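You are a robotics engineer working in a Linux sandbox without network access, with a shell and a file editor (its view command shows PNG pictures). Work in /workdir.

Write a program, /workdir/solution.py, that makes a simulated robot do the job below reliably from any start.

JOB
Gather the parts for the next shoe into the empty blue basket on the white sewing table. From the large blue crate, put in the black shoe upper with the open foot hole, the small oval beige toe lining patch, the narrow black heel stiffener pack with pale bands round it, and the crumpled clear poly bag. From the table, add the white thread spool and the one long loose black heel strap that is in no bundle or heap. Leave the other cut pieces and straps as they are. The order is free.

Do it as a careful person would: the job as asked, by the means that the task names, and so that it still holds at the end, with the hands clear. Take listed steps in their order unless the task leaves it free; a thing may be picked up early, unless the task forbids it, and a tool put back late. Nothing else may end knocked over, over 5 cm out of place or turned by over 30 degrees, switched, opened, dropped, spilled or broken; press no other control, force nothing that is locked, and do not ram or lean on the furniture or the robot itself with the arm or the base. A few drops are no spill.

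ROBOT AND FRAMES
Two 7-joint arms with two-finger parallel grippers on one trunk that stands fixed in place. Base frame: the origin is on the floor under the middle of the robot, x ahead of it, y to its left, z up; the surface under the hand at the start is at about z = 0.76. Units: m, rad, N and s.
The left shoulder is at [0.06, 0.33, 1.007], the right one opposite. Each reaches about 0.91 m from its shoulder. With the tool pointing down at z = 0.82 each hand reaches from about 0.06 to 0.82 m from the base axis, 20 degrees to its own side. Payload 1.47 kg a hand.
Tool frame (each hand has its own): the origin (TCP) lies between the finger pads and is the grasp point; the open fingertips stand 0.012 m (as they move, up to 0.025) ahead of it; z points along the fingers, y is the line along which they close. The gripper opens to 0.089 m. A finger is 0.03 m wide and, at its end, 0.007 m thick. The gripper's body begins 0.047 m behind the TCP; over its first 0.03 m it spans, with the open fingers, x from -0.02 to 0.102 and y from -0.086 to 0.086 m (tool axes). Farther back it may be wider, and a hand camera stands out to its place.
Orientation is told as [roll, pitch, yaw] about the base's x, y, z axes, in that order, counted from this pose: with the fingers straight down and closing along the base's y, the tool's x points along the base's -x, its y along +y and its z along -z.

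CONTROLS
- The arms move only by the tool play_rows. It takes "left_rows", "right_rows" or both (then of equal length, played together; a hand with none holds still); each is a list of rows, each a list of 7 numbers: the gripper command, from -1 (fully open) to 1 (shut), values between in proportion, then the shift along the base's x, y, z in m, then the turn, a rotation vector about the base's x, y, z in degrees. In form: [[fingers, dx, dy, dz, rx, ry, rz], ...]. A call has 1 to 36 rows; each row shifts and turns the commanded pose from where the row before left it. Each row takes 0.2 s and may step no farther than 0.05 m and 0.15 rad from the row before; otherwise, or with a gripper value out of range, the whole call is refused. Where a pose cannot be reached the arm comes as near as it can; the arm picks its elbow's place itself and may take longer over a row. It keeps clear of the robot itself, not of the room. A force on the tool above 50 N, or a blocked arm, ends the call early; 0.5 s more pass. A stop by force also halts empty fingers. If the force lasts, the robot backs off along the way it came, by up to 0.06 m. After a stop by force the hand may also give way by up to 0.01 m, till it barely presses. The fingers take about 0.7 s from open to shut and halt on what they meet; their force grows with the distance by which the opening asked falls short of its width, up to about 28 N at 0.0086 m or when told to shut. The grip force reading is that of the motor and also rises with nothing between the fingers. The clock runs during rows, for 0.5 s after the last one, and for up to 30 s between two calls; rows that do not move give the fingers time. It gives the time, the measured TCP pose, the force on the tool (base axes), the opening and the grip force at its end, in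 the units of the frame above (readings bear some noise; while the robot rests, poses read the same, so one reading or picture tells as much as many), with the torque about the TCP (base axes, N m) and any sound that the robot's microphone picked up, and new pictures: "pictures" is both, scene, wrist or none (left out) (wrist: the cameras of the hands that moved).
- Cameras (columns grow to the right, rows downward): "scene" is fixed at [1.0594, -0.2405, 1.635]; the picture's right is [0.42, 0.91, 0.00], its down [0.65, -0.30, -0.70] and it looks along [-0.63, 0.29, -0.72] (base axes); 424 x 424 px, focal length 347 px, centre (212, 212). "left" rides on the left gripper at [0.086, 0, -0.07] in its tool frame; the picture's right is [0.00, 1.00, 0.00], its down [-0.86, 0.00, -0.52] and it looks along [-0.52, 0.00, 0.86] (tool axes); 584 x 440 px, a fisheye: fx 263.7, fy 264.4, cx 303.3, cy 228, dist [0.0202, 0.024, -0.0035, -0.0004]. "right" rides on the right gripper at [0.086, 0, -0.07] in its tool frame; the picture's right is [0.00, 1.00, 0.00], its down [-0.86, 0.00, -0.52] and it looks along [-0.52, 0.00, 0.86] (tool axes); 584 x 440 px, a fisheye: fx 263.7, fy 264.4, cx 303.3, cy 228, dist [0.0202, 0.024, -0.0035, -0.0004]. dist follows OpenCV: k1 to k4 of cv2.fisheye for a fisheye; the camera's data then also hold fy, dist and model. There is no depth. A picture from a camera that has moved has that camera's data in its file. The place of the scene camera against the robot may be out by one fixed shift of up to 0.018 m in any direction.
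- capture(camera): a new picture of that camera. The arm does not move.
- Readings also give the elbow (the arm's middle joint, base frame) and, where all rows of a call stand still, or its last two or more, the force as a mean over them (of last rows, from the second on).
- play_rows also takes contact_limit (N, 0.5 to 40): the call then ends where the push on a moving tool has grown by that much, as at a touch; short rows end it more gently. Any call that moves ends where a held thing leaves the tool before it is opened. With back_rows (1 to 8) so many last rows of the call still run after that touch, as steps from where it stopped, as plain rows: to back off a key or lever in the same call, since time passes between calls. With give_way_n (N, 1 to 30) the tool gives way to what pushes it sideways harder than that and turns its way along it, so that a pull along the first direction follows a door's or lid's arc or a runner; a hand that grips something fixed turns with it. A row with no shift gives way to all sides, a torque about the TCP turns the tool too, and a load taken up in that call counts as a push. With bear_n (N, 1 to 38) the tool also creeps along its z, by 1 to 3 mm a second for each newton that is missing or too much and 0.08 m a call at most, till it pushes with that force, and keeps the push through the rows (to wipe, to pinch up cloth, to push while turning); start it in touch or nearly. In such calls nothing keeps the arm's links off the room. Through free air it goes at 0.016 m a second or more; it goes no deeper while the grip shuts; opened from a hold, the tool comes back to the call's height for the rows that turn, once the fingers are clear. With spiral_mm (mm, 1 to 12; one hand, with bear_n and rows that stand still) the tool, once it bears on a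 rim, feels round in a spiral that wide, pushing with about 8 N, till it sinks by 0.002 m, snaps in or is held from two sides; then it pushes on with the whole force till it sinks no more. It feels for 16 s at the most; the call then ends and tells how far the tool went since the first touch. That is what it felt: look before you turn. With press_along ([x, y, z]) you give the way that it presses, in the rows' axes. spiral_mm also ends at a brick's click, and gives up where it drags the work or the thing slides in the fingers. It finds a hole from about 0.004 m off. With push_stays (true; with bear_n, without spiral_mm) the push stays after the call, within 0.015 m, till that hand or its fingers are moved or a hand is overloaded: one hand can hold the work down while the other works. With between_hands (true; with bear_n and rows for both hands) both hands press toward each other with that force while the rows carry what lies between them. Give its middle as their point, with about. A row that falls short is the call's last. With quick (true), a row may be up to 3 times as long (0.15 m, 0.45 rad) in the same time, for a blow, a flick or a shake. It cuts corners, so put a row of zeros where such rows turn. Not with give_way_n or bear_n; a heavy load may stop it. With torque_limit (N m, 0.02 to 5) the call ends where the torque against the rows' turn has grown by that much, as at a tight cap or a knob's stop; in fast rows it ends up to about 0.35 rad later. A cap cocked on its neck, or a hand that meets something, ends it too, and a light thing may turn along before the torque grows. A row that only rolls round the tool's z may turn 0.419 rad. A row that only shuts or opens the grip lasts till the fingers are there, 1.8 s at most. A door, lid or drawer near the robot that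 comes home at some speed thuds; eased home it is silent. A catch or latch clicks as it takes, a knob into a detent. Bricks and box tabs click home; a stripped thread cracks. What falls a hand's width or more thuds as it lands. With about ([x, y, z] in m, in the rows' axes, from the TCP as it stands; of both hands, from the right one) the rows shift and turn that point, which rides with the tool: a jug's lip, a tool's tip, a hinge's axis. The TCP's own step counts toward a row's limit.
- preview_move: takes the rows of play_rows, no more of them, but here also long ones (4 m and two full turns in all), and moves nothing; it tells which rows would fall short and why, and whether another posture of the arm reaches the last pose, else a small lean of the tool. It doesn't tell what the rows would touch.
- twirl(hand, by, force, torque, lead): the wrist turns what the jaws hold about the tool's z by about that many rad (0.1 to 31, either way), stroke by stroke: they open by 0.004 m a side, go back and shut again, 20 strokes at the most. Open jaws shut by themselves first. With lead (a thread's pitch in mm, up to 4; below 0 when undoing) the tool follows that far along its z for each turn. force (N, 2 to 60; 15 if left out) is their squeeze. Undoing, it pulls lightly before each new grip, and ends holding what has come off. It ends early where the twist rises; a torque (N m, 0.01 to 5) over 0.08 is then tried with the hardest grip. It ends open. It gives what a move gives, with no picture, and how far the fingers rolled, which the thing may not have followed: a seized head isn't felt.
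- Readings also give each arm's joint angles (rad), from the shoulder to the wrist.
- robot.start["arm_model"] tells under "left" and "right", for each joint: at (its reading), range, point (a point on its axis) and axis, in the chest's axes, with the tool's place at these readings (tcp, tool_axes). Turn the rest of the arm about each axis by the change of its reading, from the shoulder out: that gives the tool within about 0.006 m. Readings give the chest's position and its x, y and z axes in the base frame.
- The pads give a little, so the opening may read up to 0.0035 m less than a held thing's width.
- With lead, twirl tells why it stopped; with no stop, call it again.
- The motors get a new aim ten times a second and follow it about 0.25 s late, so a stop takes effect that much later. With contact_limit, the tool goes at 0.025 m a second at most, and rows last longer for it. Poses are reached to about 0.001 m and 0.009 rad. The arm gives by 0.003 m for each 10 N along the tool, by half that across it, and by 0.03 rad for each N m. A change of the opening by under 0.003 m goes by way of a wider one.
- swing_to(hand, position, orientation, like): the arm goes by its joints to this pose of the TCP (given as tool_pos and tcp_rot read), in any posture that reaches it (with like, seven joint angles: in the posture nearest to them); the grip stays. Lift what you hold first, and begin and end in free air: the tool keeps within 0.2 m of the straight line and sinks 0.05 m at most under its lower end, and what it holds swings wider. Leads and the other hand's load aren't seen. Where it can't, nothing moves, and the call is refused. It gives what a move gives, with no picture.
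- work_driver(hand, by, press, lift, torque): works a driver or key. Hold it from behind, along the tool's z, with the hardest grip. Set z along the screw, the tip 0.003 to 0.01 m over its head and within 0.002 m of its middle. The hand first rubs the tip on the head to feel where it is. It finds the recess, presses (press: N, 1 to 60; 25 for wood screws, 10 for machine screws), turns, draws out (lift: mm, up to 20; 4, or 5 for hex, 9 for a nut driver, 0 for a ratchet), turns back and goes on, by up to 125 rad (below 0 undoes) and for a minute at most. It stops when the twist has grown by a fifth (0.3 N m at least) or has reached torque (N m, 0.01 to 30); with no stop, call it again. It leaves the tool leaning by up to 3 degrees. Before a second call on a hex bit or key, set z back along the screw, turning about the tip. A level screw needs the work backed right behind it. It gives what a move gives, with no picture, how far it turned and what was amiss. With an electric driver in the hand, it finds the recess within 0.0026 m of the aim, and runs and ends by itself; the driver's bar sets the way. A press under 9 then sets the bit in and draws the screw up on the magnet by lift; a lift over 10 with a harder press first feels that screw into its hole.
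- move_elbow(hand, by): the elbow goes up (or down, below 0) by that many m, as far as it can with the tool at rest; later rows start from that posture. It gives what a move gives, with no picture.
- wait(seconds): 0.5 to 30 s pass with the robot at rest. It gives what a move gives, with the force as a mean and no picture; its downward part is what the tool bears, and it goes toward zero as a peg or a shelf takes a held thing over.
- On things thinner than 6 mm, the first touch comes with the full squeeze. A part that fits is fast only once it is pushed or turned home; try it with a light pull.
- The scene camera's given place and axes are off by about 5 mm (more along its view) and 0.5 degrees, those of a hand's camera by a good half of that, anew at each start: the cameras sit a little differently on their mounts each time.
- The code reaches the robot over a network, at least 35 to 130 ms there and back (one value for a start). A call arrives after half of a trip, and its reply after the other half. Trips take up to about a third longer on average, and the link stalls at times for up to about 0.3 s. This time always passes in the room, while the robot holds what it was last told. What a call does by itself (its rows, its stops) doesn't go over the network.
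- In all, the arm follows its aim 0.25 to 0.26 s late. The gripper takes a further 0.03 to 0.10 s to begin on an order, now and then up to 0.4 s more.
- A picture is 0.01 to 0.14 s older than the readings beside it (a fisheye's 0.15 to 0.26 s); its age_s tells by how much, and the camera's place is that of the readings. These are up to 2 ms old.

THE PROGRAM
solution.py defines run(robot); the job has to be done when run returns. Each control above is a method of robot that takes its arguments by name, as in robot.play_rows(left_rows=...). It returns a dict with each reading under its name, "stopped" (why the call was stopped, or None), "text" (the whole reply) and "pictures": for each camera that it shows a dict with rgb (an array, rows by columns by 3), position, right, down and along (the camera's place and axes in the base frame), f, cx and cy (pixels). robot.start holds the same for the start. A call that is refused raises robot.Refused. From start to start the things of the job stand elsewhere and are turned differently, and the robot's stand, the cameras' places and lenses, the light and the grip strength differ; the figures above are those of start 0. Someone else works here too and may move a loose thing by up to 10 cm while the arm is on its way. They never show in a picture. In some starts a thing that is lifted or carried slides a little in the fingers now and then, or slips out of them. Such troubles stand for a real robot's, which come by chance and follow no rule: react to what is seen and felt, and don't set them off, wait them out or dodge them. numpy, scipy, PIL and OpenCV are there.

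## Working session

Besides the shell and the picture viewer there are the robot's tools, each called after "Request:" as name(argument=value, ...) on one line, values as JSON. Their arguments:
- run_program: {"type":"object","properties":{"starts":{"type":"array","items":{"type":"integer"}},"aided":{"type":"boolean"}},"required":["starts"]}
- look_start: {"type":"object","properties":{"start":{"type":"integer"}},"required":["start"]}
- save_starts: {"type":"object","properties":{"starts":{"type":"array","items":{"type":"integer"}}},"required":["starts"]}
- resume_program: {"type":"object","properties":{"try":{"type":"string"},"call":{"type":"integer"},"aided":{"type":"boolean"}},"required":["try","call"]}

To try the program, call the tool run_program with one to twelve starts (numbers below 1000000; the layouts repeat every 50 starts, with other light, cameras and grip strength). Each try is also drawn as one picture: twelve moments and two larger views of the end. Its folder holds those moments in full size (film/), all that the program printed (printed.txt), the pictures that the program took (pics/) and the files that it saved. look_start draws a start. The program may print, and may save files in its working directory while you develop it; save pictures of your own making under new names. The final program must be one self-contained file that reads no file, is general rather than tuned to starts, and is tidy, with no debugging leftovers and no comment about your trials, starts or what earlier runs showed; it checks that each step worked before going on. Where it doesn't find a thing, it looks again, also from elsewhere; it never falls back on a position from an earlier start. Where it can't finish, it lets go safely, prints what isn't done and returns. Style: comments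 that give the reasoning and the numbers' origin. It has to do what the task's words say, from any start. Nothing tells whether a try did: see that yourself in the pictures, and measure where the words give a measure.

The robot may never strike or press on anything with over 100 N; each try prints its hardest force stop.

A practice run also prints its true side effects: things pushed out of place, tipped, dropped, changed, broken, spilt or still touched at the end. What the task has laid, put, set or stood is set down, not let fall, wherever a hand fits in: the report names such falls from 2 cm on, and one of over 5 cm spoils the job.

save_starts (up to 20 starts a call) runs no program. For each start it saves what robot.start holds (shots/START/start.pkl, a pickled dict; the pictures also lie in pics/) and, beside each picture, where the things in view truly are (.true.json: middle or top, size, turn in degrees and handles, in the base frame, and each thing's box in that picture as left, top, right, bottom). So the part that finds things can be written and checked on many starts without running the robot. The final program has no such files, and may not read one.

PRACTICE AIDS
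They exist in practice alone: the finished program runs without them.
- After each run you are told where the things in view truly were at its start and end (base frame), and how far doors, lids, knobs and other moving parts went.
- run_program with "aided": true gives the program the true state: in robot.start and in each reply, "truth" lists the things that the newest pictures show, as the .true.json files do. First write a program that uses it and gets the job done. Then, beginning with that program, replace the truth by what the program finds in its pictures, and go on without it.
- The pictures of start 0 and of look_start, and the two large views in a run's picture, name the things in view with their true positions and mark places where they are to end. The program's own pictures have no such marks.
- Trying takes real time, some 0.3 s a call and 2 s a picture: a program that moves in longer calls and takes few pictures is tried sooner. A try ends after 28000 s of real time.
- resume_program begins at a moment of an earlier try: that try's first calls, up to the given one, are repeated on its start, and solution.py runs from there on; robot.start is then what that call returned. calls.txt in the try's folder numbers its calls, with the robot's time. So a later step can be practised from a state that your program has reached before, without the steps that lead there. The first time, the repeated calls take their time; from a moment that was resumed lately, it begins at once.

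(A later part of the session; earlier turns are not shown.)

```bash
cd /workdir; grep -E "FIND|BASKET|left_out" runs/018_start100/log.txt | sed 's/np.float64//g;s/array//g' | cut -c1-230; for s in 51 54 55; do grep -A12 left_out runs/018_start$s/log.txt | grep FIND | sed 's/np.float64//g;s/array//g' | cut -c1-150; done
```

```text
   BASKET [ 0.407  -0.2554] 170.2 {'basket': 0.66} true {'centre': [0.405, -0.254, 0.813], 'yaw': -9.0, 'tilt': 0} {'black': 0.0, 'beige': 0.0, 'pale': 0.0}
   FIND white thread spool (([0.5166, 0.0501]), 0, 0.041, 0.041, 0.76, False) {'spool': 0.018} true {'centre': [0.516, 0.049, 0.786], 'yaw': -105.0, 'tilt': 0}
   FIND white thread spool (([0.516 , 0.0488]), 0, 0.041, 0.041, 0.76, False) {'spool': 0.02} true {'centre': [0.516, 0.049, 0.786], 'yaw': -105.0, 'tilt': 0}
   BASKET [ 0.407  -0.2554] 170.2 {'watch': 0.64} true {'centre': [0.405, -0.254, 0.813], 'yaw': -9.0, 'tilt': 0} {'black': 0.0, 'beige': 0.0, 'pale': 0.0}
   BASKET [ 0.4072 -0.2542] 170.4 {'basket': 0.67} true {'centre': [0.405, -0.254, 0.813], 'yaw': -9.0, 'tilt': 0} {'black': 0.0, 'beige': 0.0, 'pale': 0.0016}
   FIND long loose heel strap (([ 0.6161, -0.0024]), -173, 0.161, 0.02, 0.76, False) {'strap': 1.0} true {'centre': [0.616, -0.004, 0.761], 'top_z': 0.761}
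   FIND long loose heel strap (([ 0.6155, -0.0039]), -173, 0.161, 0.02, 0.76, False) {'strap': 1.0} true {'centre': [0.616, -0.004, 0.761], 'top_z': 0.761}
   BASKET [ 0.4072 -0.2542] 170.4 {'watch': 0.66} true {'centre': [0.405, -0.254, 0.813], 'yaw': -9.0, 'tilt': 0} {'black': 0.0, 'beige': 0.0, 'pale': 0.0016}
   BASKET [ 0.4061 -0.2545] 170.9 {'basket': 0.68} true {'centre': [0.405, -0.254, 0.813], 'yaw': -9.0, 'tilt': 0} {'black': 0.001, 'beige': 0.0, 'pale': 0.0016}
   FIND toe lining patch (([0.649 , 0.2448]), 180, (0.12), (0.068), 0.7190000000000001, True) {'pack': [0.562], 'patch': [[0.719, 0.12, 0.068, 0.86]]} true {'centre': [0.648, 0.244, 0.719], 'top_z': 0.719}
   FIND toe lining patch (([0.6461, 0.2428]), 180, (0.12), (0.07), 0.7190000000000001, True) {'pack': [0.589], 'patch': [[0.719, 0.12, 0.07, 0.837]]} true {'centre': [0.648, 0.244, 0.719], 'top_z': 0.719}
   BASKET [ 0.4061 -0.2545] 170.9 {'watch': 0.64} true {'centre': [0.405, -0.254, 0.813], 'yaw': -9.0, 'tilt': 0} {'black': 0.001, 'beige': 0.0, 'pale': 0.0016}
   BASKET [ 0.4076 -0.2545] 170.5 {'basket': 0.64} true {'centre': [0.405, -0.254, 0.813], 'yaw': -9.0, 'tilt': 0} {'black': 0.001, 'beige': 0.0051, 'pale': 0.0017}
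   FIND shoe upper (([0.5359, 0.4712]), 79, 0.21, 0.095, 0.659, False) {'upper': [0.982]} true {'centre': [0.536, 0.453, 0.674], 'top_z': 0.691}
   FIND shoe upper (([0.5377, 0.4704]), 75, 0.21, 0.095, 0.659, False) {'upper': [0.995]} true {'centre': [0.536, 0.453, 0.674], 'top_z': 0.691}
   BASKET [ 0.4076 -0.2545] 170.5 {'watch': 0.67} true {'centre': [0.405, -0.254, 0.813], 'yaw': -9.0, 'tilt': 0} {'black': 0.001, 'beige': 0.0051, 'pale': 0.0017}
   BASKET [ 0.4069 -0.2558] 170.3 {'basket': 0.65} true {'centre': [0.405, -0.254, 0.813], 'yaw': -9.0, 'tilt': 0} {'black': 0.012, 'beige': 0.0028, 'pale': 0.0015}
   FIND black heel stiffener pack (([0.682 , 0.2484]), 0, 0.19, 0.066, 0.659, False) {'pack': [0.926]} true {'centre': [0.679, 0.247, 0.689], 'yaw': -90.0, 'tilt': 0}
   FIND black heel stiffener pack (([0.6891, 0.2462]), 0, 0.19, 0.066, 0.659, False) {'pack': [0.947]} true {'centre': [0.679, 0.247, 0.689], 'yaw': -90.0, 'tilt': 0}
   BASKET [ 0.4063 -0.2551] 170.5 {'basket': 0.64} true {'centre': [0.405, -0.254, 0.813], 'yaw': -9.0, 'tilt': 0} {'black': 0.0118, 'beige': 0.0029, 'pale': 0.0015}
   FIND black heel stiffener pack (([0.6841, 0.2487]), 0, 0.19, 0.066, 0.659, False) {'pack': [0.932]} true {'centre': [0.679, 0.247, 0.689], 'yaw': -90.0, 'tilt': 0}
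   FIND black heel stiffener pack (([0.6807, 0.2463]), 0, 0.19, 0.066, 0.659, False) {'pack': [0.947]} true {'centre': [0.679, 0.247, 0.689], 'yaw': -90.0, 'tilt': 0}
   BASKET [ 0.4063 -0.2551] 170.5 {'watch': 0.58} true {'centre': [0.405, -0.254, 0.813], 'yaw': -9.0, 'tilt': 0} {'black': 0.0118, 'beige': 0.0029, 'pale': 0.0015}
   BASKET [ 0.4078 -0.2547] 169.9 {'basket': 0.64} true {'centre': [0.405, -0.254, 0.813], 'yaw': -9.0, 'tilt': 0} {'black': 0.0276, 'beige': 0.0027, 'pale': 0.0013}
   FIND empty poly bag (([0.7572, 0.3483]), 164, (0.127), (0.101), 0.659, False) {'bag': [[0.008, 0.127, 0.101, 0.759]]} true {'centre': [0.77, 0.346, 0.677], 'top_z': 0.713}
   FIND empty poly bag (([0.7698, 0.345 ]), 176, (0.156), (0.113), 0.659, False) {'bag': [[0.014, 0.156, 0.113, 1.0]]} true {'centre': [0.77, 0.346, 0.677], 'top_z': 0.713}
   FIND empty poly bag (([0.7692, 0.346 ]), 178, (0.155), (0.109), 0.659, False) {'bag': [[0.013, 0.155, 0.109, 0.995]]} true {'centre': [0.77, 0.346, 0.677], 'top_z': 0.713}
   BASKET [ 0.4078 -0.2547] 169.9 {'watch': 0.65} true {'centre': [0.405, -0.254, 0.813], 'yaw': -9.0, 'tilt': 0} {'black': 0.0276, 'beige': 0.0027, 'pale': 0.0013}
   BASKET [ 0.4064 -0.2549] 171.1 {'basket': 0.64} true {'centre': [0.405, -0.254, 0.813], 'yaw': -9.0, 'tilt': 0} {'black': 0.0202, 'beige': 0.0024, 'pale': 0.0109}
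== left_outside sweep
   FIND white thread spool None {'spool': 0.012} true {'centre': [0.513, -0.238, 0.79], 'yaw': 136.0, 'tilt': 0}
   FIND white thread spool None {'spool': 0.011} true {'centre': [0.513, -0.238, 0.79], 'yaw': 136.0, 'tilt': 0}
   FIND long loose heel strap None {'strap': 0.501} true {'centre': [0.335, -0.276, 0.768], 'top_z': 0.776}
   FIND long loose heel strap None {'strap': 0.418} true {'centre': [0.335, -0.276, 0.768], 'top_z': 0.776}
   FIND toe lining patch None {'pack': [0.134, 0.37], 'patch': [[0.76, 0.136, 0.069, 0.681]]} true {'centre': [0.398, -0.309, 0.768], 'top_z': 0.772}
   FIND toe lining patch None {'pack': [0.132, 0.131]} true {'centre': [0.398, -0.309, 0.768], 'top_z': 0.772}
   FIND shoe upper (([0.8516, 0.3618]), 157, 0.21, 0.095, 0.659, False) {'upper': [0.726]} true {'centre': [0.414, -0.303, 0.778], 'top_z': 0.798}
   FIND black heel stiffener pack None {'pack': [0.134, 0.37]} true {'centre': [0.375, -0.212, 0.795], 'yaw': -99.0, 'tilt': 1}
   FIND black heel stiffener pack None {'pack': [0.132, 0.131]} true {'centre': [0.375, -0.212, 0.795], 'yaw': -99.0, 'tilt': 1}
   FIND empty poly bag None {} true {'centre': [0.349, -0.267, 0.82], 'top_z': 0.852}
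   FIND empty poly bag None {} true {'centre': [0.349, -0.267, 0.82], 'top_z': 0.852}
   FIND shoe upper None {'upper': [0.568, 0.25]} true {'centre': [0.414, -0.303, 0.778], 'top_z': 0.798}
   FIND shoe upper (([0.8509, 0.3618]), 158, 0.21, 0.095, 0.659, False) {'upper': [0.709]} true {'centre': [0.414, -0.303, 0.778], 'top_z': 0.798}
   BASKET [ 0.4076 -0.2563] 170.5 {'basket': 0.64} true {'centre': [0.405, -0.254, 0.813], 'yaw': -9.0, 'tilt': 0} {'black': 0.0203, 'beige': 0.0023, 'pale': 0.0109}
   FIND shoe upper None {'upper': [0.557, 0.25]} true {'centre': [0.414, -0.303, 0.778], 'top_z': 0.798}
   FIND shoe upper (([0.8533, 0.3654]), 152, 0.21, 0.095, 0.659, False) {'upper': [0.71]} true {'centre': [0.414, -0.303, 0.778], 'top_z': 0.798}
   BASKET [ 0.4067 -0.2547] 171.0 {'basket': 0.64} true {'centre': [0.405, -0.254, 0.813], 'yaw': -9.0, 'tilt': 0} {'black': 0.0202, 'beige': 0.0024, 'pale': 0.0109}
   FIND shoe upper None {'upper': [0.576, 0.25]} true {'centre': [0.414, -0.303, 0.778], 'top_z': 0.798}
   FIND shoe upper (([0.9085, 0.3389]), 336, 0.21, 0.095, 0.659, False) {'upper': [0.699]} true {'centre': [0.414, -0.303, 0.778], 'top_z': 0.798}
   BASKET [ 0.4069 -0.2548] 170.9 {'basket': 0.63} true {'centre': [0.405, -0.254, 0.813], 'yaw': -9.0, 'tilt': 0} {'black': 0.0205, 'beige': 0.0024, 'pale': 0.011}
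   FIND shoe upper None {'upper': [0.55, 0.25]} true {'centre': [0.414, -0.303, 0.778], 'top_z': 0.798}
   FIND shoe upper (([0.9074, 0.3304]), 323, 0.21, 0.095, 0.659, False) {'upper': [0.708]} true {'centre': [0.414, -0.303, 0.778], 'top_z': 0.798}
   BASKET [ 0.409  -0.2548] 170.4 {'basket': 0.64} true {'centre': [0.405, -0.254, 0.813], 'yaw': -9.0, 'tilt': 0} {'black': 0.0205, 'beige': 0.0024, 'pale': 0.011}
   FIND white thread spool None {'spool': 0.013} true {'centre': [0.341, -0.409, 0.79], 'yaw': -142.0, 'tilt': 0}
   FIND white thread spool None {'spool': 0.01} true {'centre': [0.341, -0.409, 0.79], 'yaw': -142.0, 'tilt': 0}
   FIND long loose heel strap None {'strap': 0.485} true {'centre': [0.428, -0.259, 0.767], 'top_z': 0.779}
   FIND long loose heel strap None {'strap': 0} true {'centre': [0.428, -0.259, 0.767], 'top_z': 0.779}
   FIND toe lining patch None {'pack': [0.125, 0.179], 'patch': [[0.76, 0.136, 0.065, 0.7]]} true {'centre': [0.433, -0.339, 0.77], 'top_z': 0.779}
   FIND toe lining patch None {'pack': [0.139, 0.075]} true {'centre': [0.433, -0.339, 0.77], 'top_z': 0.779}
   FIND shoe upper (([0.902 , 0.3122]), 158, 0.21, 0.095, 0.659, False) {'upper': [0.723]} true {'centre': [0.421, -0.285, 0.78], 'top_z': 0.797}
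   FIND black heel stiffener pack None {'pack': [0.125, 0.179]} true {'centre': [0.325, -0.261, 0.794], 'yaw': 172.0, 'tilt': 0}
   FIND white thread spool None {'spool': 0.012} true {'centre': [0.393, -0.15, 0.79], 'yaw': 82.0, 'tilt': 0}
   FIND white thread spool None {'spool': 0.011} true {'centre': [0.393, -0.15, 0.79], 'yaw': 82.0, 'tilt': 0}
   FIND long loose heel strap None {'strap': 0.491} true {'centre': [0.482, 0.015, 0.767], 'top_z': 0.776}
   FIND long loose heel strap None {'strap': 0.363} true {'centre': [0.482, 0.015, 0.767], 'top_z': 0.776}
   FIND toe lining patch None {'pack': [0.108, 0.358], 'patch': [[0.76, 0.135, 0.063, 0.716]]} true {'centre': [0.472, -0.062, 0.768], 'top_z': 0.774}
   FIND toe lining patch None {'pack': [0.123, 0.095]} true {'centre': [0.472, -0.062, 0.768], 'top_z': 0.774}
   FIND shoe upper (([0.9007, 0.4102]), 157, 0.21, 0.095, 0.659, False) {'upper': [0.7]} true {'centre': [0.47, -0.033, 0.78], 'top_z': 0.797}
   FIND black heel stiffener pack None {'pack': [0.108, 0.358]} true {'centre': [0.374, -0.007, 0.794], 'yaw': 174.0, 'tilt': 0}
   FIND white thread spool None {'spool': 0.012} true {'centre': [0.528, -0.168, 0.79], 'yaw': 25.0, 'tilt': 0}
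   FIND white thread spool None {'spool': 0.01} true {'centre': [0.528, -0.168, 0.79], 'yaw': 25.0, 'tilt': 0}
   FIND long loose heel strap None {'strap': 0.366} true {'centre': [0.399, -0.259, 0.767], 'top_z': 0.773}
   FIND long loose heel strap None {'strap': 0} true {'centre': [0.399, -0.259, 0.767], 'top_z': 0.773}
   FIND toe lining patch None {'pack': [0.107, 0.179], 'patch': [[0.76, 0.136, 0.069, 0.678]]} true {'centre': [0.456, -0.256, 0.771], 'top_z': 0.782}
   FIND toe lining patch None {'pack': [0.118, 0.102]} true {'centre': [0.456, -0.256, 0.771], 'top_z': 0.782}
   FIND shoe upper (([0.9534, 0.2758]), 323, 0.21, 0.095, 0.659, False) {'upper': [0.723]} true {'centre': [0.454, -0.244, 0.78], 'top_z': 0.796}
   FIND black heel stiffener pack None {'pack': [0.107, 0.179]} true {'centre': [0.388, -0.152, 0.794], 'yaw': -81.0, 'tilt': 0}
```

```bash
cd /workdir; grep -n -A22 "== approach close black" runs/018_start100/log.txt | sed 's/np.float64//g;s/array//g' | cut -c1-210 | head -50
```

```text
111:== approach close black heel stiffener pack
112-== search search black heel stiffener pack
113-75 198.8 play l 16  [0.6464 0.3577 0.9956] [  0.  10. 179.] F [-1.0, -0.3, -0.4] gap 0.0888 0.2 q [ 0.4  0.3 -0.6  1.7  0.2  1.  -0.2] 
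114-76 199.6 play l 1 {'pictures': 'wrist'} [0.6461 0.3577 0.9956] [  0.  10. 179.] F [0.0, 0.0, -0.4] gap 0.0888 0.0 q [ 0.4  0.3 -0.6  1.7  0.2  1.  -0.2] 
115-   FIND black heel stiffener pack (([0.682 , 0.2484]), 0, 0.19, 0.066, 0.659, False) {'pack': [0.926]} true {'centre': [0.679, 0.247, 0.689], 'yaw': -90.0, 'tilt': 0}
116-77 202.8 play l 8  [0.6813 0.2485 0.8313] [   0.    0. -180.] F [-0.8, -0.3, 1.0] gap 0.0888 0.0 q [ 0.5  0.7 -0.4  1.5  0.3  1.  -0.1] 
117-78 203.6 play l 1 {'pictures': 'wrist'} [0.6809 0.2485 0.8312] [   0.    0. -180.] F [0.0, -0.3, 0.3] gap 0.0888 0.2 q [ 0.5  0.7 -0.4  1.5  0.3  1.  -0.1] 
118-   FIND black heel stiffener pack (([0.6891, 0.2462]), 0, 0.19, 0.066, 0.659, False) {'pack': [0.947]} true {'centre': [0.679, 0.247, 0.689], 'yaw': -90.0, 'tilt': 0}
119-79 206.0 play l 5  [0.6906 0.2471 0.7504] [   0.    0. -180.] F [0.6, 0.3, -0.1] gap 0.0888 0.1 q [ 0.4  0.9 -0.4  1.5  0.4  0.9 -0.1] 
120-80 206.8 play l 1  [0.6891 0.2532 0.7487] [   0.    0. -180.] F [0.0, 0.5, -0.3] gap 0.0888 0.1 q [ 0.4  0.9 -0.4  1.5  0.4  0.9 -0.1] 
121-81 208.4 play l 6 {'contact_limit': 3} [0.6904 0.2519 0.7323] [   0.    0. -180.] F [1.1, 0.8, 1.2] gap 0.0888 0.0 q [ 0.4  0.9 -0.4  1.5  0.4  0.8 -0.1] stopped in row 5 (left hand): the force on the tool 
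122-82 211.4 play l 12 {'bear_n': 3} [0.6892 0.2583 0.7288] [   0.    0. -180.] F [0.1, 0.1, 0.1] gap 0.0888 0.0 q [ 0.4  0.9 -0.4  1.5  0.4  0.8 -0.1] 
123-83 213.7 play l 8  [0.6883 0.2686 0.7299] [   0.    0. -179.] F [0.3, 0.9, 1.6] gap 0.0891 0.5 q [ 0.4  0.9 -0.4  1.5  0.4  0.8 -0.1] 
124-84 214.7 play l 3 {'contact_limit': 4} [0.6887 0.2675 0.7297] [   1.    0. -180.] F [-1.8, -0.4, 2.5] gap 0.0891 1.1 q [ 0.4  0.9 -0.4  1.5  0.4  0.8 -0.1] stopped in row 2 (left hand): the force on the too
125-== recover recover black heel stiffener pack
126-85 215.5 play l 1  [0.6887 0.2673 0.7297] [   1.    0. -180.] F [-1.6, 1.2, 1.5] gap 0.0891 0.4 q [ 0.4  0.9 -0.4  1.5  0.4  0.8 -0.1] 
127-86 218.1 play l 10  [0.6913 0.2691 0.9609] [   0.    0. -180.] F [-0.4, 0.0, 0.1] gap 0.0889 0.1 q [ 0.4  0.6 -0.4  1.2  0.2  1.3 -0. ] 
128-== look_in_basket check
129-87 222.4 play l 15  [ 0.3874 -0.2163  1.0335] [  0.  22. 121.] F [0.8, -0.1, 0.4] gap 0.0889 0.0 q [ 1.   0.3  0.   1.6 -0.   0.9 -0. ] 
130-88 224.0 play l 1 {'pictures': 'wrist'} [ 0.3868 -0.2173  1.0343] [  0.  22. 121.] F [0.8, -0.3, 0.4] gap 0.0889 0.1 q [ 1.   0.3  0.   1.6 -0.   0.9 -0. ] 
131-   BASKET [ 0.4063 -0.2551] 170.5 {'basket': 0.64} true {'centre': [0.405, -0.254, 0.813], 'yaw': -9.0, 'tilt': 0} {'black': 0.0118, 'beige': 0.0029, 'pale': 0.0015}
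132:== approach close black heel stiffener pack
133-== search search black heel stiffener pack
134-89 228.3 play l 16  [0.6513 0.3579 0.9962] [ -0.  10. 180.] F [0.1, 0.4, 1.0] gap 0.0889 0.1 q [ 0.4  0.3 -0.6  1.7  0.2  1.  -0.2] 
135-90 229.1 play l 1 {'pictures': 'wrist'} [0.6508 0.3576 0.9959] [ -0.  11. 180.] F [-0.6, -1.1, -0.6] gap 0.0889 0.2 q [ 0.4  0.3 -0.6  1.7  0.2  1.  -0.2] 
136-   FIND black heel stiffener pack (([0.6841, 0.2487]), 0, 0.19, 0.066, 0.659, False) {'pack': [0.932]} true {'centre': [0.679, 0.247, 0.689], 'yaw': -90.0, 'tilt': 0}
137-91 232.0 play l 8  [0.6826 0.2494 0.8289] [  -0.    0. -180.] F [-0.1, 0.8, 1.0] gap 0.0889 0.0 q [ 0.5  0.7 -0.4  1.5  0.3  1.  -0.1] 
138-92 232.8 play l 1 {'pictures': 'wrist'} [0.6821 0.2492 0.8281] [  -0.    0. -180.] F [-0.4, 0.0, 0.4] gap 0.0889 0.0 q [ 0.5  0.7 -0.4  1.5  0.3  1.  -0.1] 
139-   FIND black heel stiffener pack (([0.6807, 0.2463]), 0, 0.19, 0.066, 0.659, False) {'pack': [0.947]} true {'centre': [0.679, 0.247, 0.689], 'yaw': -90.0, 'tilt': 0}
140-93 235.0 play l 5  [0.6811 0.247  0.7482] [  -0.    0. -179.] F [0.0, 0.0, 0.3] gap 0.0889 0.1 q [ 0.4  0.8 -0.4  1.5  0.4  0.9 -0.1] 
141-94 235.8 play l 1  [0.6811 0.2526 0.748 ] [  -0.    0. -180.] F [0.2, 0.1, -0.4] gap 0.0889 0.0 q [ 0.4  0.8 -0.4  1.5  0.4  0.8 -0.1] 
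142-95 237.4 play l 6 {'contact_limit': 3} [0.6816 0.254  0.7322] [  -0.    0. -180.] F [-0.9, 0.4, 1.2] gap 0.0889 0.0 q [ 0.4  0.9 -0.4  1.5  0.4  0.8 -0.1] stopped in row 5 (left hand): the force on the tool
143-96 240.4 play l 12 {'bear_n': 3} [0.6827 0.258  0.7272] [   0.    0. -180.] F [0.5, -1.4, 3.3] gap 0.0889 0.1 q [ 0.4  0.9 -0.4  1.5  0.4  0.8 -0.1] 
144-97 242.6 play l 8  [0.6823 0.2697 0.7253] [  -0.    0. -180.] F [-0.5, -1.0, -0.6] gap 0.0889 0.1 q [ 0.4  0.9 -0.4  1.5  0.4  0.8 -0.1] 
145-98 243.8 play l 3 {'contact_limit': 4} [0.6826 0.2698 0.7148] [  -0.    0. -179.] F [0.0, -0.4, -0.2] gap 0.0889 0.0 q [ 0.4  0.9 -0.4  1.5  0.4  0.8 -0.1] 
146-99 245.5 play l 1  [0.6838 0.2687 0.7163] [  -0.    0. -180.] F [-1.5, -1.8, 5.8] gap 0.0647 28.1 q [ 0.4  0.9 -0.3  1.5  0.4  0.8 -0.1] 
147-100 248.0 play l 5  [0.6822 0.2674 0.7744] [  -0.    0. -180.] F [-1.1, 0.3, -3.5] gap 0.0647 27.3 q [ 0.4  0.8 -0.4  1.5  0.3  0.9 -0.1] 
148-101 253.7 play l 21  [ 0.3815 -0.2124  1.0089] [ -0.   0. 171.] F [-0.4, -0.3, -3.9] gap 0.0647 27.6 q [ 1.1  0.6 -0.2  1.1  0.1  1.5  0.8] 
149-== watch_basket watch
150-102 254.4 play r 1 {'pictures': 'wrist'} [ 0.3265 -0.571   1.2237] [ -0. -25.  76.] F [0.5, 0.0, 0.2] gap 0.0886 0.0 q [-1.7 -0.1  0.7  1.4  0.4  2.1  0.9] 
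151-   BASKET [ 0.4063 -0.2551] 170.5 {'watch': 0.58} true {'centre': [0.405, -0.254, 0.813], 'yaw': -9.0, 'tilt': 0} {'black': 0.0118, 'beige': 0.0029, 'pale': 0.0015}
152-103 256.8 play l 7  [ 0.3802 -0.2128  0.854 ] [ -0.   0. 171.] F [0.5, -1.2, -3.4] gap 0.0647 27.9 q [ 1.1  0.7 -0.1  1.4  0.1  1.1  0.8] 
153-104 259.2 play l 10 {'contact_limit': 4} [ 0.3797 -0.214   0.8227] [ -0.   0. 171.] F [-0.4, 0.4, -1.6] gap 0.0647 28.2 q [ 1.2  0.7 -0.2  1.5  0.1  1.   0.8] stopped in row 9 (left hand): the force on the 
154-105 260.9 play l 4  [ 0.3794 -0.2127  0.8226] [ -0.   0. 171.] F [0.0, 0.0, 0.0] gap 0.0795 0.1 q [ 1.2  0.7 -0.2  1.5  0.1  1.   0.8] 
```

```bash
cd /workdir; for r in runs/013_* runs/018_*; do grep -B1 -A3 "play l 12 {'bear_n': 3}" $r/log.txt | sed -E 's/^[0-9]+ ([0-9.]+ play)/\1/' | awk -v r=$r '{match($0,/\[[^]]*\]/); s=substr($0,RSTART,RLENGTH); match($0,/F \[[^]]*\]/); f=substr($0,RSTART,RLENGTH); printf "%s %s | ", s, (NR%5==2? f:"")} END {print r}' | sed 's/0\.[0-9]* *\(0\.[0-9]* *0\.[0-9]*\)/\1/g'; done; grep -A14 "== approach close black" runs/018_start51/log.txt | sed 's/np.float64//g;s/array//g' | cut -c1-210 | head -3;  grep -B9 -A6 "left the tool" runs/018_start51/log.txt | sed 's/np.float64//g;s/array//g' | cut -c1-180 | head -30
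```

```text
[0.2059 0.7274]  | [0.2111 0.7248] F [0.0, -2.5, 0.8] | [0.2206 0.7256]  | [0.2204 0.7162]  | [0.219  0.7179]  | runs/013_start102
[0.203 0.732]  | [0.2084 0.7266] F [-0.1, -2.5, 2.4] | [0.2199 0.7247]  | [0.2193 0.7148]  | [0.2176 0.7168]  | runs/013_start109
[0.2519 0.7325]  | [0.2587 0.7258] F [-1.2, -1.3, 0.2] | [0.2679 0.7249]  | [0.2677 0.7157]  | [0.2667 0.7167]  | runs/013_start125
[0.352  0.7324]  | [0.3582 0.7269] F [-1.0, -0.7, 3.1] | [0.3688 0.7252]  | [0.3682 0.7143]  | [0.3675 0.7157]  | runs/013_start14
[0.2034 0.7324]  | [0.208  0.7269] F [-0.3, -1.4, 2.7] | [0.2195 0.7247]  | [0.2186 0.7135]  | [0.2181 0.7153]  | runs/013_start53
[0.3056 0.7276]  | [0.3082 0.7268] F [-0.5, 0.2, 3.9] | [0.3206 0.725 ]  | [0.3218 0.7141]  | [0.3212 0.7167]  |   | [0.3103 0.7246] F [0.1, 0.1, 0.3] | [0.3172 0.7195]  | [0.3273 0.7187]  | [0.3277 0.7156]  | [0.3275 0.7174]  | runs/013_start60
[0.2025 0.7322]  | [0.2085 0.7247] F [-0.2, -1.4, 1.1] | [0.2193 0.724 ]  | [0.2186 0.7155]  | [0.2167 0.7176]  | runs/013_start68
[0.2027 0.7318]  | [0.2084 0.7267] F [-0.3, -0.9, 1.9] | [0.2183 0.7251]  | [0.2181 0.7129]  | [0.2188 0.7149]  | runs/013_start81
[0.2519 0.7323]  | [0.2583 0.7288] F [0.1, 0.1, 0.1] | [0.2686 0.7299]  | [0.2675 0.7297]  |   |   | [0.254  0.7322] F [-0.9, 0.4, 1.2] | [0.258  0.7272]  | [0.2697 0.7253]  | [0.2698 0.7148]  | [0.2687 0.7163]  | runs/018_start100
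[0.2039 0.7314]  | [0.2089 0.725 ] F [0.7, -3.0, 1.1] | [0.22   0.7247]  | [0.2195 0.7161]  | [0.218  0.7184]  | runs/018_start51
[0.304  0.7321]  | [0.3095 0.7263] F [0.2, -2.7, 0.3] | [0.32   0.7255]  | [0.3192 0.7153]  | [0.3189 0.7179]  | runs/018_start54
[0.2052 0.7271]  | [0.2106 0.725 ] F [0.3, -2.2, 1.3] | [0.2209 0.7252]  | [0.2209 0.7161]  | [0.2201 0.7181]  | runs/018_start55
== approach close black heel stiffener pack
== search search black heel stiffener pack
82 207.8 play l 17  [0.7012 0.3057 0.9961] [  -0.   10. -180.] F [-0.1, 0.1, -0.1] gap 0.0889 0.2 q [ 0.4  0.5 -0.5  1.4  0.3  1.1 -0.1] 
85 214.0 play l 1 {'pictures': 'wrist'} [0.7272 0.1994 0.8281] [   0.    0. -180.] F [-0.2, 0.2, 0.4] gap 0.0889 0.1 q [ 0.4  0.9 -0.4  1.1  0.4  1.2  0. ] 
   FIND black heel stiffener pack (([0.7239, 0.1966]), 0, 0.19, 0.066, 0.659, False) {'pack': [0.947]} true {'centre': [0.729, 0.197, 0.689], 'yaw': -90.0, 'tilt': 0}
86 216.3 play l 5  [0.7245 0.1965 0.7488] [   0.    0. -180.] F [-0.6, -0.2, -0.1] gap 0.0889 0.0 q [ 0.4  1.  -0.4  1.2  0.4  1.   0. ] 
87 217.1 play l 1  [0.7243 0.2018 0.7489] [   0.    0. -180.] F [-0.7, 0.2, 0.2] gap 0.0889 0.0 q [ 0.4  1.  -0.4  1.2  0.4  1.   0. ] 
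88 218.7 play l 6 {'contact_limit': 3} [0.7234 0.2039 0.7314] [   0.    0. -180.] F [-0.9, 1.4, -0.4] gap 0.0889 0.1 q [ 0.4  1.1 -0.4  1.2  0.4  1.   0. ] stopped in row 5 (left h
89 221.8 play l 12 {'bear_n': 3} [0.7234 0.2089 0.725 ] [   0.    0. -180.] F [0.7, -3.0, 1.1] gap 0.0889 0.0 q [ 0.4  1.1 -0.4  1.2  0.4  1.  -0. ] 
90 224.0 play l 8  [0.724  0.22   0.7247] [   0.    0. -180.] F [0.3, 0.0, 0.2] gap 0.0889 0.1 q [ 0.4  1.1 -0.4  1.2  0.4  1.  -0. ] 
91 225.0 play l 2 {'contact_limit': 4} [0.7237 0.2195 0.7161] [   0.    0. -180.] F [0.1, -0.1, -0.2] gap 0.0889 0.1 q [ 0.4  1.1 -0.4  1.2  0.4  0.9 -0. ] 
92 226.7 play l 1  [0.7245 0.218  0.7184] [   0.    0. -180.] F [-0.5, -2.0, 2.5] gap 0.0647 27.0 q [ 0.4  1.1 -0.4  1.2  0.4  0.9 -0. ] 
93 228.8 play l 5  [0.7234 0.219  0.7762] [   0.    0. -179.] F [-0.5, -0.2, -0.6] gap 0.0 22.7 q [ 0.4  1.  -0.4  1.2  0.4  1.   0. ] stopped in row 5 (left hand): the held thing 
== recover recover black heel stiffener pack
94 230.3 play l 1  [0.7234 0.2191 0.7762] [   0.    0. -179.] F [-0.6, -0.4, -0.2] gap 0.0888 0.0 q [ 0.4  1.  -0.4  1.2  0.4  1.   0. ] 
95 232.6 play l 8  [0.7232 0.2189 0.9591] [   0.    0. -179.] F [0.0, -0.2, -0.3] gap 0.0888 0.0 q [ 0.4  0.8 -0.4  0.9  0.3  1.5  0.1] 
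== look_in_basket check
96 236.6 play l 16  [ 0.3616 -0.2711  1.0334] [  0.  22. 117.] F [-0.5, 0.7, 0.2] gap 0.0888 0.1 q [ 1.1  0.4 -0.1  1.5  0.   0.9 -0. ] 
97 237.4 play l 1 {'pictures': 'wrist'} [ 0.3617 -0.2709  1.0337] [  0.  22. 117.] F [0.3, -1.2, -0.5] gap 0.0888 0.0 q [ 1.1  0.4 -0.1  1.5  0.   0.9 -0. ] 
```

```bash
cd /workdir && cat mk.sh && wc -l src/* dev/* && cat src/a_head.py src/b_arm.py src/c_room.py
```

```text
cat src/a_head.py src/b_arm.py src/c_room.py src/d*.py src/e_parts.py src/f_plan.py src/g_job.py dev/spy.py $1 > solution.py
   75 src/a_head.py
  186 src/b_arm.py
  115 src/c_room.py
  156 src/d1_pictures.py
   47 src/d2_furniture.py
  164 src/d3_finders.py
   59 src/e_parts.py
   98 src/f_plan.py
  264 src/g_job.py
   65 dev/aid0.py
   55 dev/base.py
   46 dev/cam.py
   11 dev/data.py
   14 dev/ds.py
   49 dev/env.py
   44 dev/exp1.py
   20 dev/exp2.py
   37 dev/kin.py
   10 dev/ls.py
   12 dev/mont.py
   16 dev/plan_test.py
   24 dev/smoke.py
   46 dev/spy.py
   14 dev/t1.py
    9 dev/t2.py
   20 dev/t3.py
   15 dev/t4.py
    9 dev/t5.py
   16 dev/t6.py
   37 dev/t7.py
   11 dev/t8.py
   25 dev/tb.py
   27 dev/tb2.py
   11 dev/tc.py
   13 dev/tf.py
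   12 dev/truth.py
   11 dev/ts.py
 1843 total
"""Gather the six parts for the next shoe into the blue basket on the sewing table.

Each part goes through the same steps: find it with a hand camera, choose an arm, a grip and
a place in the basket that leave the hand clear of the walls, look once more from just above
it, take it, set it down by touch, and check in a picture that it lies in the basket. One arm
works at a time; the other stands aside and watches the basket, which is light and may move.

Lengths are in m, angles in rad, places in the robot's base frame. The sizes of the parts and
the furniture are measured ones; where they stand is always taken from the pictures.
"""
from dataclasses import dataclass

import cv2
import numpy as np
from scipy import ndimage, optimize
from scipy.spatial.transform import Rotation

TABLE_Z = 0.76
BASKET_FLOOR_Z, BASKET_RIM_Z = 0.765, 0.867
BASKET_FLOOR, BASKET_MOUTH, BASKET_RIM = (0.1375, 0.0975), (0.165, 0.125), (0.183, 0.143)  # half sizes
CRATE_FLOOR_Z, CRATE_RIM_Z = 0.659, 0.722  # its floor is the top of the boards stacked in it
CRATE_SIZE = (0.78, 0.568)
CRATE_WALL = 0.037  # width of the crate's rim
RED_TOP_Z = 0.825  # the red basket that leans over the crate's far end

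RIGHT_SIDE = np.array([0.45, -0.15]), 0.35  # middle and reach of the search for the basket
TRAVEL_Z = 0.96  # an empty hand's fingertips pass 0.07 over the basket's rim
SWING_Z = 1.0  # a swing by the joints may sink 0.05
OPEN = 0.089
DEG = np.pi / 180
UP = np.array([0.0, 0.0, 1.0])
DOWN = np.diag([-1.0, 1.0, -1.0])  # tool axes at roll = pitch = yaw = 0


class Setback(Exception):
    """A step did not work; the part is looked for again."""


class Lost(Setback):
    """The part is nowhere to be seen."""


def heading(angle):
    """Level unit vector(s) at this angle from the base's x."""
    return np.stack([np.cos(angle), np.sin(angle)], -1)


def with_z(xy, z):
    xy = np.asarray(xy, float)
    return np.concatenate([xy, np.broadcast_to(z, xy.shape[:-1])[..., None]], -1)


def steps(limit, step):
    """From -limit to limit."""
    return np.arange(-limit, limit + step / 2, step)


def rotation(vector):
    return Rotation.from_rotvec(vector).as_matrix()


def about_z(angle):
    return rotation(np.multiply.outer(angle, UP))


def placed(uv, centre, angle):
    """Level points of a thing's own axes in the base frame."""
    return centre + np.asarray(uv) @ about_z(angle)[:2, :2].T


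def tool_axes(yaw, pitch=0.0):
    """Fingers down; a positive pitch swings their tips toward the side of the hand's camera."""
    return about_z(yaw) @ rotation(np.multiply.outer(pitch, [0.0, 1.0, 0.0])) @ DOWN


# ---------------------------------------------------------------------------------- the arms

def fingertip(gap):
    """How far the fingertips stand ahead of the TCP; measured by touching the table."""
    return float(np.interp(gap, [0, 0.02, 0.04, 0.06, OPEN], [0.0244, 0.0255, 0.024, 0.021, 0.0144]))


def hand_points(gap):
    """Points on the outside of the hand, in tool axes."""
    def box(xs, ys, zs):
        return np.stack(np.meshgrid(xs, ys, zs), -1).reshape(-1, 3)

    def both(y):
        return [-y, y]

    # The fingertips are meant to touch what the part lies on, so their last 0.015 is left out.
    knuckle = np.interp(gap, [0, 0.04, OPEN], [0.052, 0.072, 0.086])
    behind = np.interp(gap, [0, 0.04, OPEN], [0.04, 0.047, 0.06])
    return np.vstack([
        box(both(0.015), both(gap / 2 + 0.008), [fingertip(gap) - 0.015]),
        box(both(0.015), both(gap / 2 + 0.022), [-0.015]),
        box(both(0.018), both(knuckle - 0.012), [0.015 - behind]),
        box(both(0.018), both(knuckle), [-behind]),
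        box([-0.02, 0.033], [-0.052, 0, 0.052], [-0.047, -0.1]),  # body
        box([0.071, 0.104], both(0.017), [-0.052, -0.09]),  # camera
        box([-0.057], both(0.022), [-0.078, -0.115]),  # connector box opposite the camera
        box(both(0.04), both(0.04), [-0.15, -0.2])])  # wrist


class Arm:
    """One arm. Rows count from the commanded pose, so that is what p and axes hold."""

    # From arm_model: joint 6 lies 0.247 behind the TCP and 0.076 beside the tool's axis, and
    # at most 0.649 from the shoulder. The last 0.014 is spared: a straight elbow is slow.
    WRIST_BACK, WRIST_ASIDE, STRETCH = 0.247, 0.076, 0.635
    # Joint 7 ends 5 degrees short of where the camera points at the arm's own shoulder.
    TWIST_MARGIN = 18 * DEG

    def __init__(self, robot, name):
        self.robot, self.name = robot, name
        self.side = 1 if name == "left" else -1
        self.shoulder = np.add(robot.start["chest position"], robot.start["arm_model"][name]["point"][0])
        self.camera = Camera()
        self.reply = robot.start
        self.fingers = -1.0
        self.settled = False  # whether the arm is in the posture that the figures above assume
        self.take_measured_pose()

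    def call(self, control, **arguments):
        try:
            self.reply = control(**arguments)
        except self.robot.Refused as refusal:
            raise Setback(refusal) from refusal

    def reading(self, what):
        return self.reply[f"{self.name}_{what}"]

    def take_measured_pose(self):
        self.p = np.array(self.reading("tool_pos"), float)
        self.axes = Rotation.from_euler("xyz", self.reading("tcp_rot")).as_matrix() @ DOWN

    def bearing(self, p):
        return np.arctan2(p[..., 1] - self.shoulder[1], p[..., 0] - self.shoulder[0])

    def twist(self, p, axes):
        """The hand's yaw counted from the stop of joint 7: 0 to 2 pi."""
        turn = axes @ DOWN
        yaw = np.arctan2(turn[..., 1, 0] - turn[..., 0, 1], turn[..., 0, 0] + turn[..., 1, 1])
        return (yaw - self.bearing(p)) % (2 * np.pi)

    def can_twist(self, p, axes):
        return np.abs(self.twist(p, axes) - np.pi) < np.pi - self.TWIST_MARGIN

    def can_stretch(self, p, axes):
        z = axes[..., 2]
        wrist = p - self.WRIST_BACK * z - self.shoulder
        along = (wrist * z).sum(-1)
        across = np.linalg.norm(wrist - along[..., None] * z, axis=-1)
        return np.hypot(across - self.WRIST_ASIDE, along) <= self.STRETCH

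    def leaned(self, p, axes):
        """The axes with the fingers swung outward just enough to reach p, and by how much."""
        hinge = with_z(heading(self.bearing(p) - np.pi / 2), 0.0)
        lean = np.zeros(p.shape[:-1])
        new = axes
        for _ in range(25):
            short = ~self.can_stretch(p, new)
            if not short.any():
                break
            lean = lean + short * 2 * DEG
            new = rotation(hinge * lean[..., None]) @ axes
        return new, lean

    def play(self, rows, **options):
        """Play rows. True if they were ended by a touch that was asked for, or while pressing;
        other stops are setbacks."""
        for first in range(0, len(rows), 36):
            part = np.array(rows[first:first + 36], float)
            self.call(self.robot.play_rows, **{f"{self.name}_rows": part.tolist()}, **options)
            stopped = self.reply["stopped"]
            short = "out of reach" in self.reply["text"]
            if stopped or short or "bear_n" in options:
                self.take_measured_pose()
            else:
                for row in part:
                    self.p = self.p + row[1:4]
                    self.axes = rotation(row[4:] * DEG) @ self.axes
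            if stopped and ("contact_limit" in options or "bear_n" in options):
                return True
            if stopped or short:
                self.settled = self.settled and not short
                raise Setback(stopped or "a pose was out of reach")
        return False

    def rows_through(self, poses, step):
        """Rows along straight lines. The hand turns the way round that spares joint 7's stop."""
        def split(p, axes):
            twist = self.twist(p, axes)
            tilt = axes @ DOWN @ about_z(-twist - self.bearing(p))
            return np.r_[p, twist, Rotation.from_matrix(tilt).as_rotvec()]

        rows, p, axes = [], self.p, self.axes
        for goal in poses:
            start, end = split(p, axes), split(*goal)
            change = end - start
            turn = abs(change[3] + self.bearing(end) - self.bearing(start)) + np.linalg.norm(change[4:])
            count = int(np.ceil(max(np.linalg.norm(change[:3]) / step, turn / 0.12) - 1e-3))
            for state in np.linspace(start, end, count + 1)[1:]:
                new = rotation(state[4:]) @ tool_axes(state[3] + self.bearing(state))
                turned = Rotation.from_matrix(new @ axes.T).as_rotvec()
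                rows.append([self.fingers, *(state[:3] - p), *(turned / DEG)])
                p, axes = state[:3], new
        return rows

    def move(self, *poses, step=0.04):
        """Go through these (position, axes), leaning where the arm is too short for them."""
        self.play(self.rows_through([(p, self.leaned(p, axes)[0]) for p, axes in poses], step))

    def travel(self, p, axes, height=TRAVEL_Z):
        """Up to a safe height, across, and down to the pose."""
        if not self.settled:
            self.swing(with_z(p[:2], max(p[2], SWING_Z)), axes)
        self.move((with_z(self.p[:2], max(self.p[2], height)), self.axes),
                  (with_z(p[:2], max(p[2], height)), axes), (p, axes))

    def swing(self, p, axes):
        """Go by the joints, by way of a pose near the trunk: a wide arc meets the sewing machine."""
        if self.p[2] < SWING_Z - 0.005:
            self.move((with_z(self.p[:2], SWING_Z), self.axes))
        if abs(self.bearing(p) - self.bearing(self.p)) > 30 * DEG:
            far = max(p, self.p, key=lambda q: np.linalg.norm((q - self.shoulder)[:2]))
            near = with_z(self.shoulder[:2] + 0.35 * heading(self.bearing(far)), SWING_Z + 0.08)
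            if np.linalg.norm((far - self.shoulder)[:2]) > 0.45:
                self.swing_once(near, tool_axes(self.bearing(near) + np.pi))
        self.swing_once(p, axes)

    def swing_once(self, p, axes):
        """It ends in the elbow-up posture, in which the arm lies in one upright plane."""
        axes = self.leaned(p, axes)[0]
        like = [-self.side * self.bearing(p), 0.3, 0.0, 1.7, 0.0, 1.2, self.twist(p, axes) - np.pi]
        self.call(self.robot.swing_to, hand=self.name, position=p.tolist(), like=[float(q) for q in like],
                  orientation=Rotation.from_matrix(axes @ DOWN).as_euler("xyz").tolist())
        self.take_measured_pose()
        if self.reply["stopped"]:
            raise Setback(self.reply["stopped"])
        self.p, self.axes, self.settled = p, axes, True

    def lower(self, z, limit):
        """Go straight down, slowly, to this height or till the hand feels limit N."""
        goal = with_z(self.p[:2], z)
        return self.play(self.rows_through([(goal, self.axes)], 0.005), contact_limit=limit)

    def set_gap(self, gap):
        """The fingers go there during the next rows."""
        self.fingers = 1 - 2 * gap / OPEN

    def grip(self, gap, rows=1, **options):
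        self.set_gap(gap)
        return self.play([[self.fingers, 0, 0, 0, 0, 0, 0]] * rows, **options)

    def look(self):
        """A picture at rest: a fisheye's is up to 0.26 s old and the arm follows 0.26 s late."""
        self.play([[self.fingers, 0, 0, 0, 0, 0, 0]], pictures="wrist")
        return self.camera.picture(self.reply["pictures"][self.name])


# ---------------------------------------------------------------------------------- the room

class Basket:
    def __init__(self, centre, angle):
        self.centre, self.angle = np.array(centre, float), angle

    def to_base(self, uv):
        """From the basket's own axes (u along it, v across it)."""
        return placed(uv, self.centre, self.angle)

    def to_own(self, xy):
        return (np.asarray(xy) - self.centre) @ about_z(self.angle)[:2, :2]

    def outside(self, xy, half, radius=0.03):
        """Distance outside a rounded rectangle of this half size; negative inside it."""
        over = np.abs(self.to_own(xy)) - half + radius
        return np.linalg.norm(np.maximum(over, 0), axis=-1) + np.minimum(over.max(-1), 0) - radius


class Crate:
    """Known by the outer corner of its rim that is nearest to the robot and the table."""

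    def __init__(self, corner, angle):
        self.corner, self.angle = np.array(corner, float), angle

    def to_base(self, uv):
        return placed(uv, self.corner, self.angle)

    def to_own(self, xy):
        return (np.asarray(xy) - self.corner) @ about_z(self.angle)[:2, :2]

    def inside(self, xy):
        """Distance inside the rim's outer edge."""
        own = self.to_own(xy)
        return np.minimum(own, CRATE_SIZE - own).min(-1)

    def by_machine(self, xy):
        """The table runs along the crate. The hands keep out of its far corner, under the sewing machine."""
        own = self.to_own(xy)
        return (own[..., 0] > 0.2) & (own[..., 1] < -0.4)


class Room:
    """What stands in the hand's way, as a map of heights."""
    CELL, ORIGIN, SHAPE = 0.004, np.array([0.0, -0.8]), (280, 450)
    LEVELS = np.arange(0.665, 0.88, 0.005)

    def __init__(self, basket, crate, red):
        self.basket, self.crate = basket, crate
        cells = self.ORIGIN + self.CELL * np.moveaxis(np.indices(self.SHAPE), 0, -1)
        height = np.full(self.SHAPE, TABLE_Z)
        inside = crate.inside(cells)
        height[inside > -0.02] = CRATE_RIM_Z
        height[inside > CRATE_WALL] = CRATE_FLOOR_Z
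        under_red = np.zeros(self.SHAPE, np.uint8)
        if len(red):
            cv2.fillConvexPoly(under_red, cv2.convexHull(self.cell(red)[:, ::-1].astype(np.int32)), 1)
        height[under_red > 0] = RED_TOP_Z
        flare = np.interp(basket.outside(cells, BASKET_FLOOR), [0, BASKET_MOUTH[0] - BASKET_FLOOR[0]],
                          [BASKET_FLOOR_Z, BASKET_RIM_Z])
        under_blue = basket.outside(cells, BASKET_RIM) < 0
        height = np.where(under_blue, flare, height)
        self.free = np.array([self.distances(height > z + 1e-6) for z in self.LEVELS])
        self.open_sky = self.distances(under_blue | (under_red > 0))

    def cell(self, xy):
        return np.round((xy - self.ORIGIN) / self.CELL).astype(int).clip(0, np.array(self.SHAPE) - 1)

    def distances(self, taken):
        return cv2.distanceTransform((~taken).astype(np.uint8), cv2.DIST_L2, 5).clip(0, 100) * self.CELL

    def from_rims(self, xy):
        """Level distance to the nearest place that has a basket's rim over it."""
        cell = self.cell(xy)
        return self.open_sky[cell[..., 0], cell[..., 1]]

    def clearance(self, points):
        """Level distance from each point to whatever reaches up to its height."""
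        cell = self.cell(points[..., :2])
        level = (np.searchsorted(self.LEVELS, points[..., 2] - 0.002) - 1).clip(0)
        return self.free[level, cell[..., 0], cell[..., 1]]

    def hand_clearance(self, arm, p, axes, gap):
        """The least clearance of the hand on its way straight down to each of these poses."""
        points, least = hand_points(gap), np.inf
        for rise in (0.0, 0.04, 0.08):
            above = p + rise * UP
            turned = np.einsum("nij,kj->nki", arm.leaned(above, axes)[0], points)
            least = np.minimum(least, self.clearance(above[:, None] + turned).min(-1))
        return least


@dataclass
class Seen:
    """Where a part lies: a box standing on the height base."""
    centre: np.ndarray
    angle: float
    length: float
    width: float
    base: float
    top: float
    bed: object = None  # the Seen of the other part that it lies on, if any

    def to_base(self, uv):
        return placed(uv, self.centre, self.angle)

    def covers(self, xy):
        own = (xy - self.centre) @ about_z(self.angle)[:2, :2]
        return (np.abs(own) <= (self.length / 2, self.width / 2)).all(-1)

    def outline(self):
        grid = np.stack(np.meshgrid(np.linspace(-0.5, 0.5, 7), [-0.5, 0, 0.5]), -1).reshape(-1, 2)
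        return self.to_base(grid * (self.length, self.width))
```

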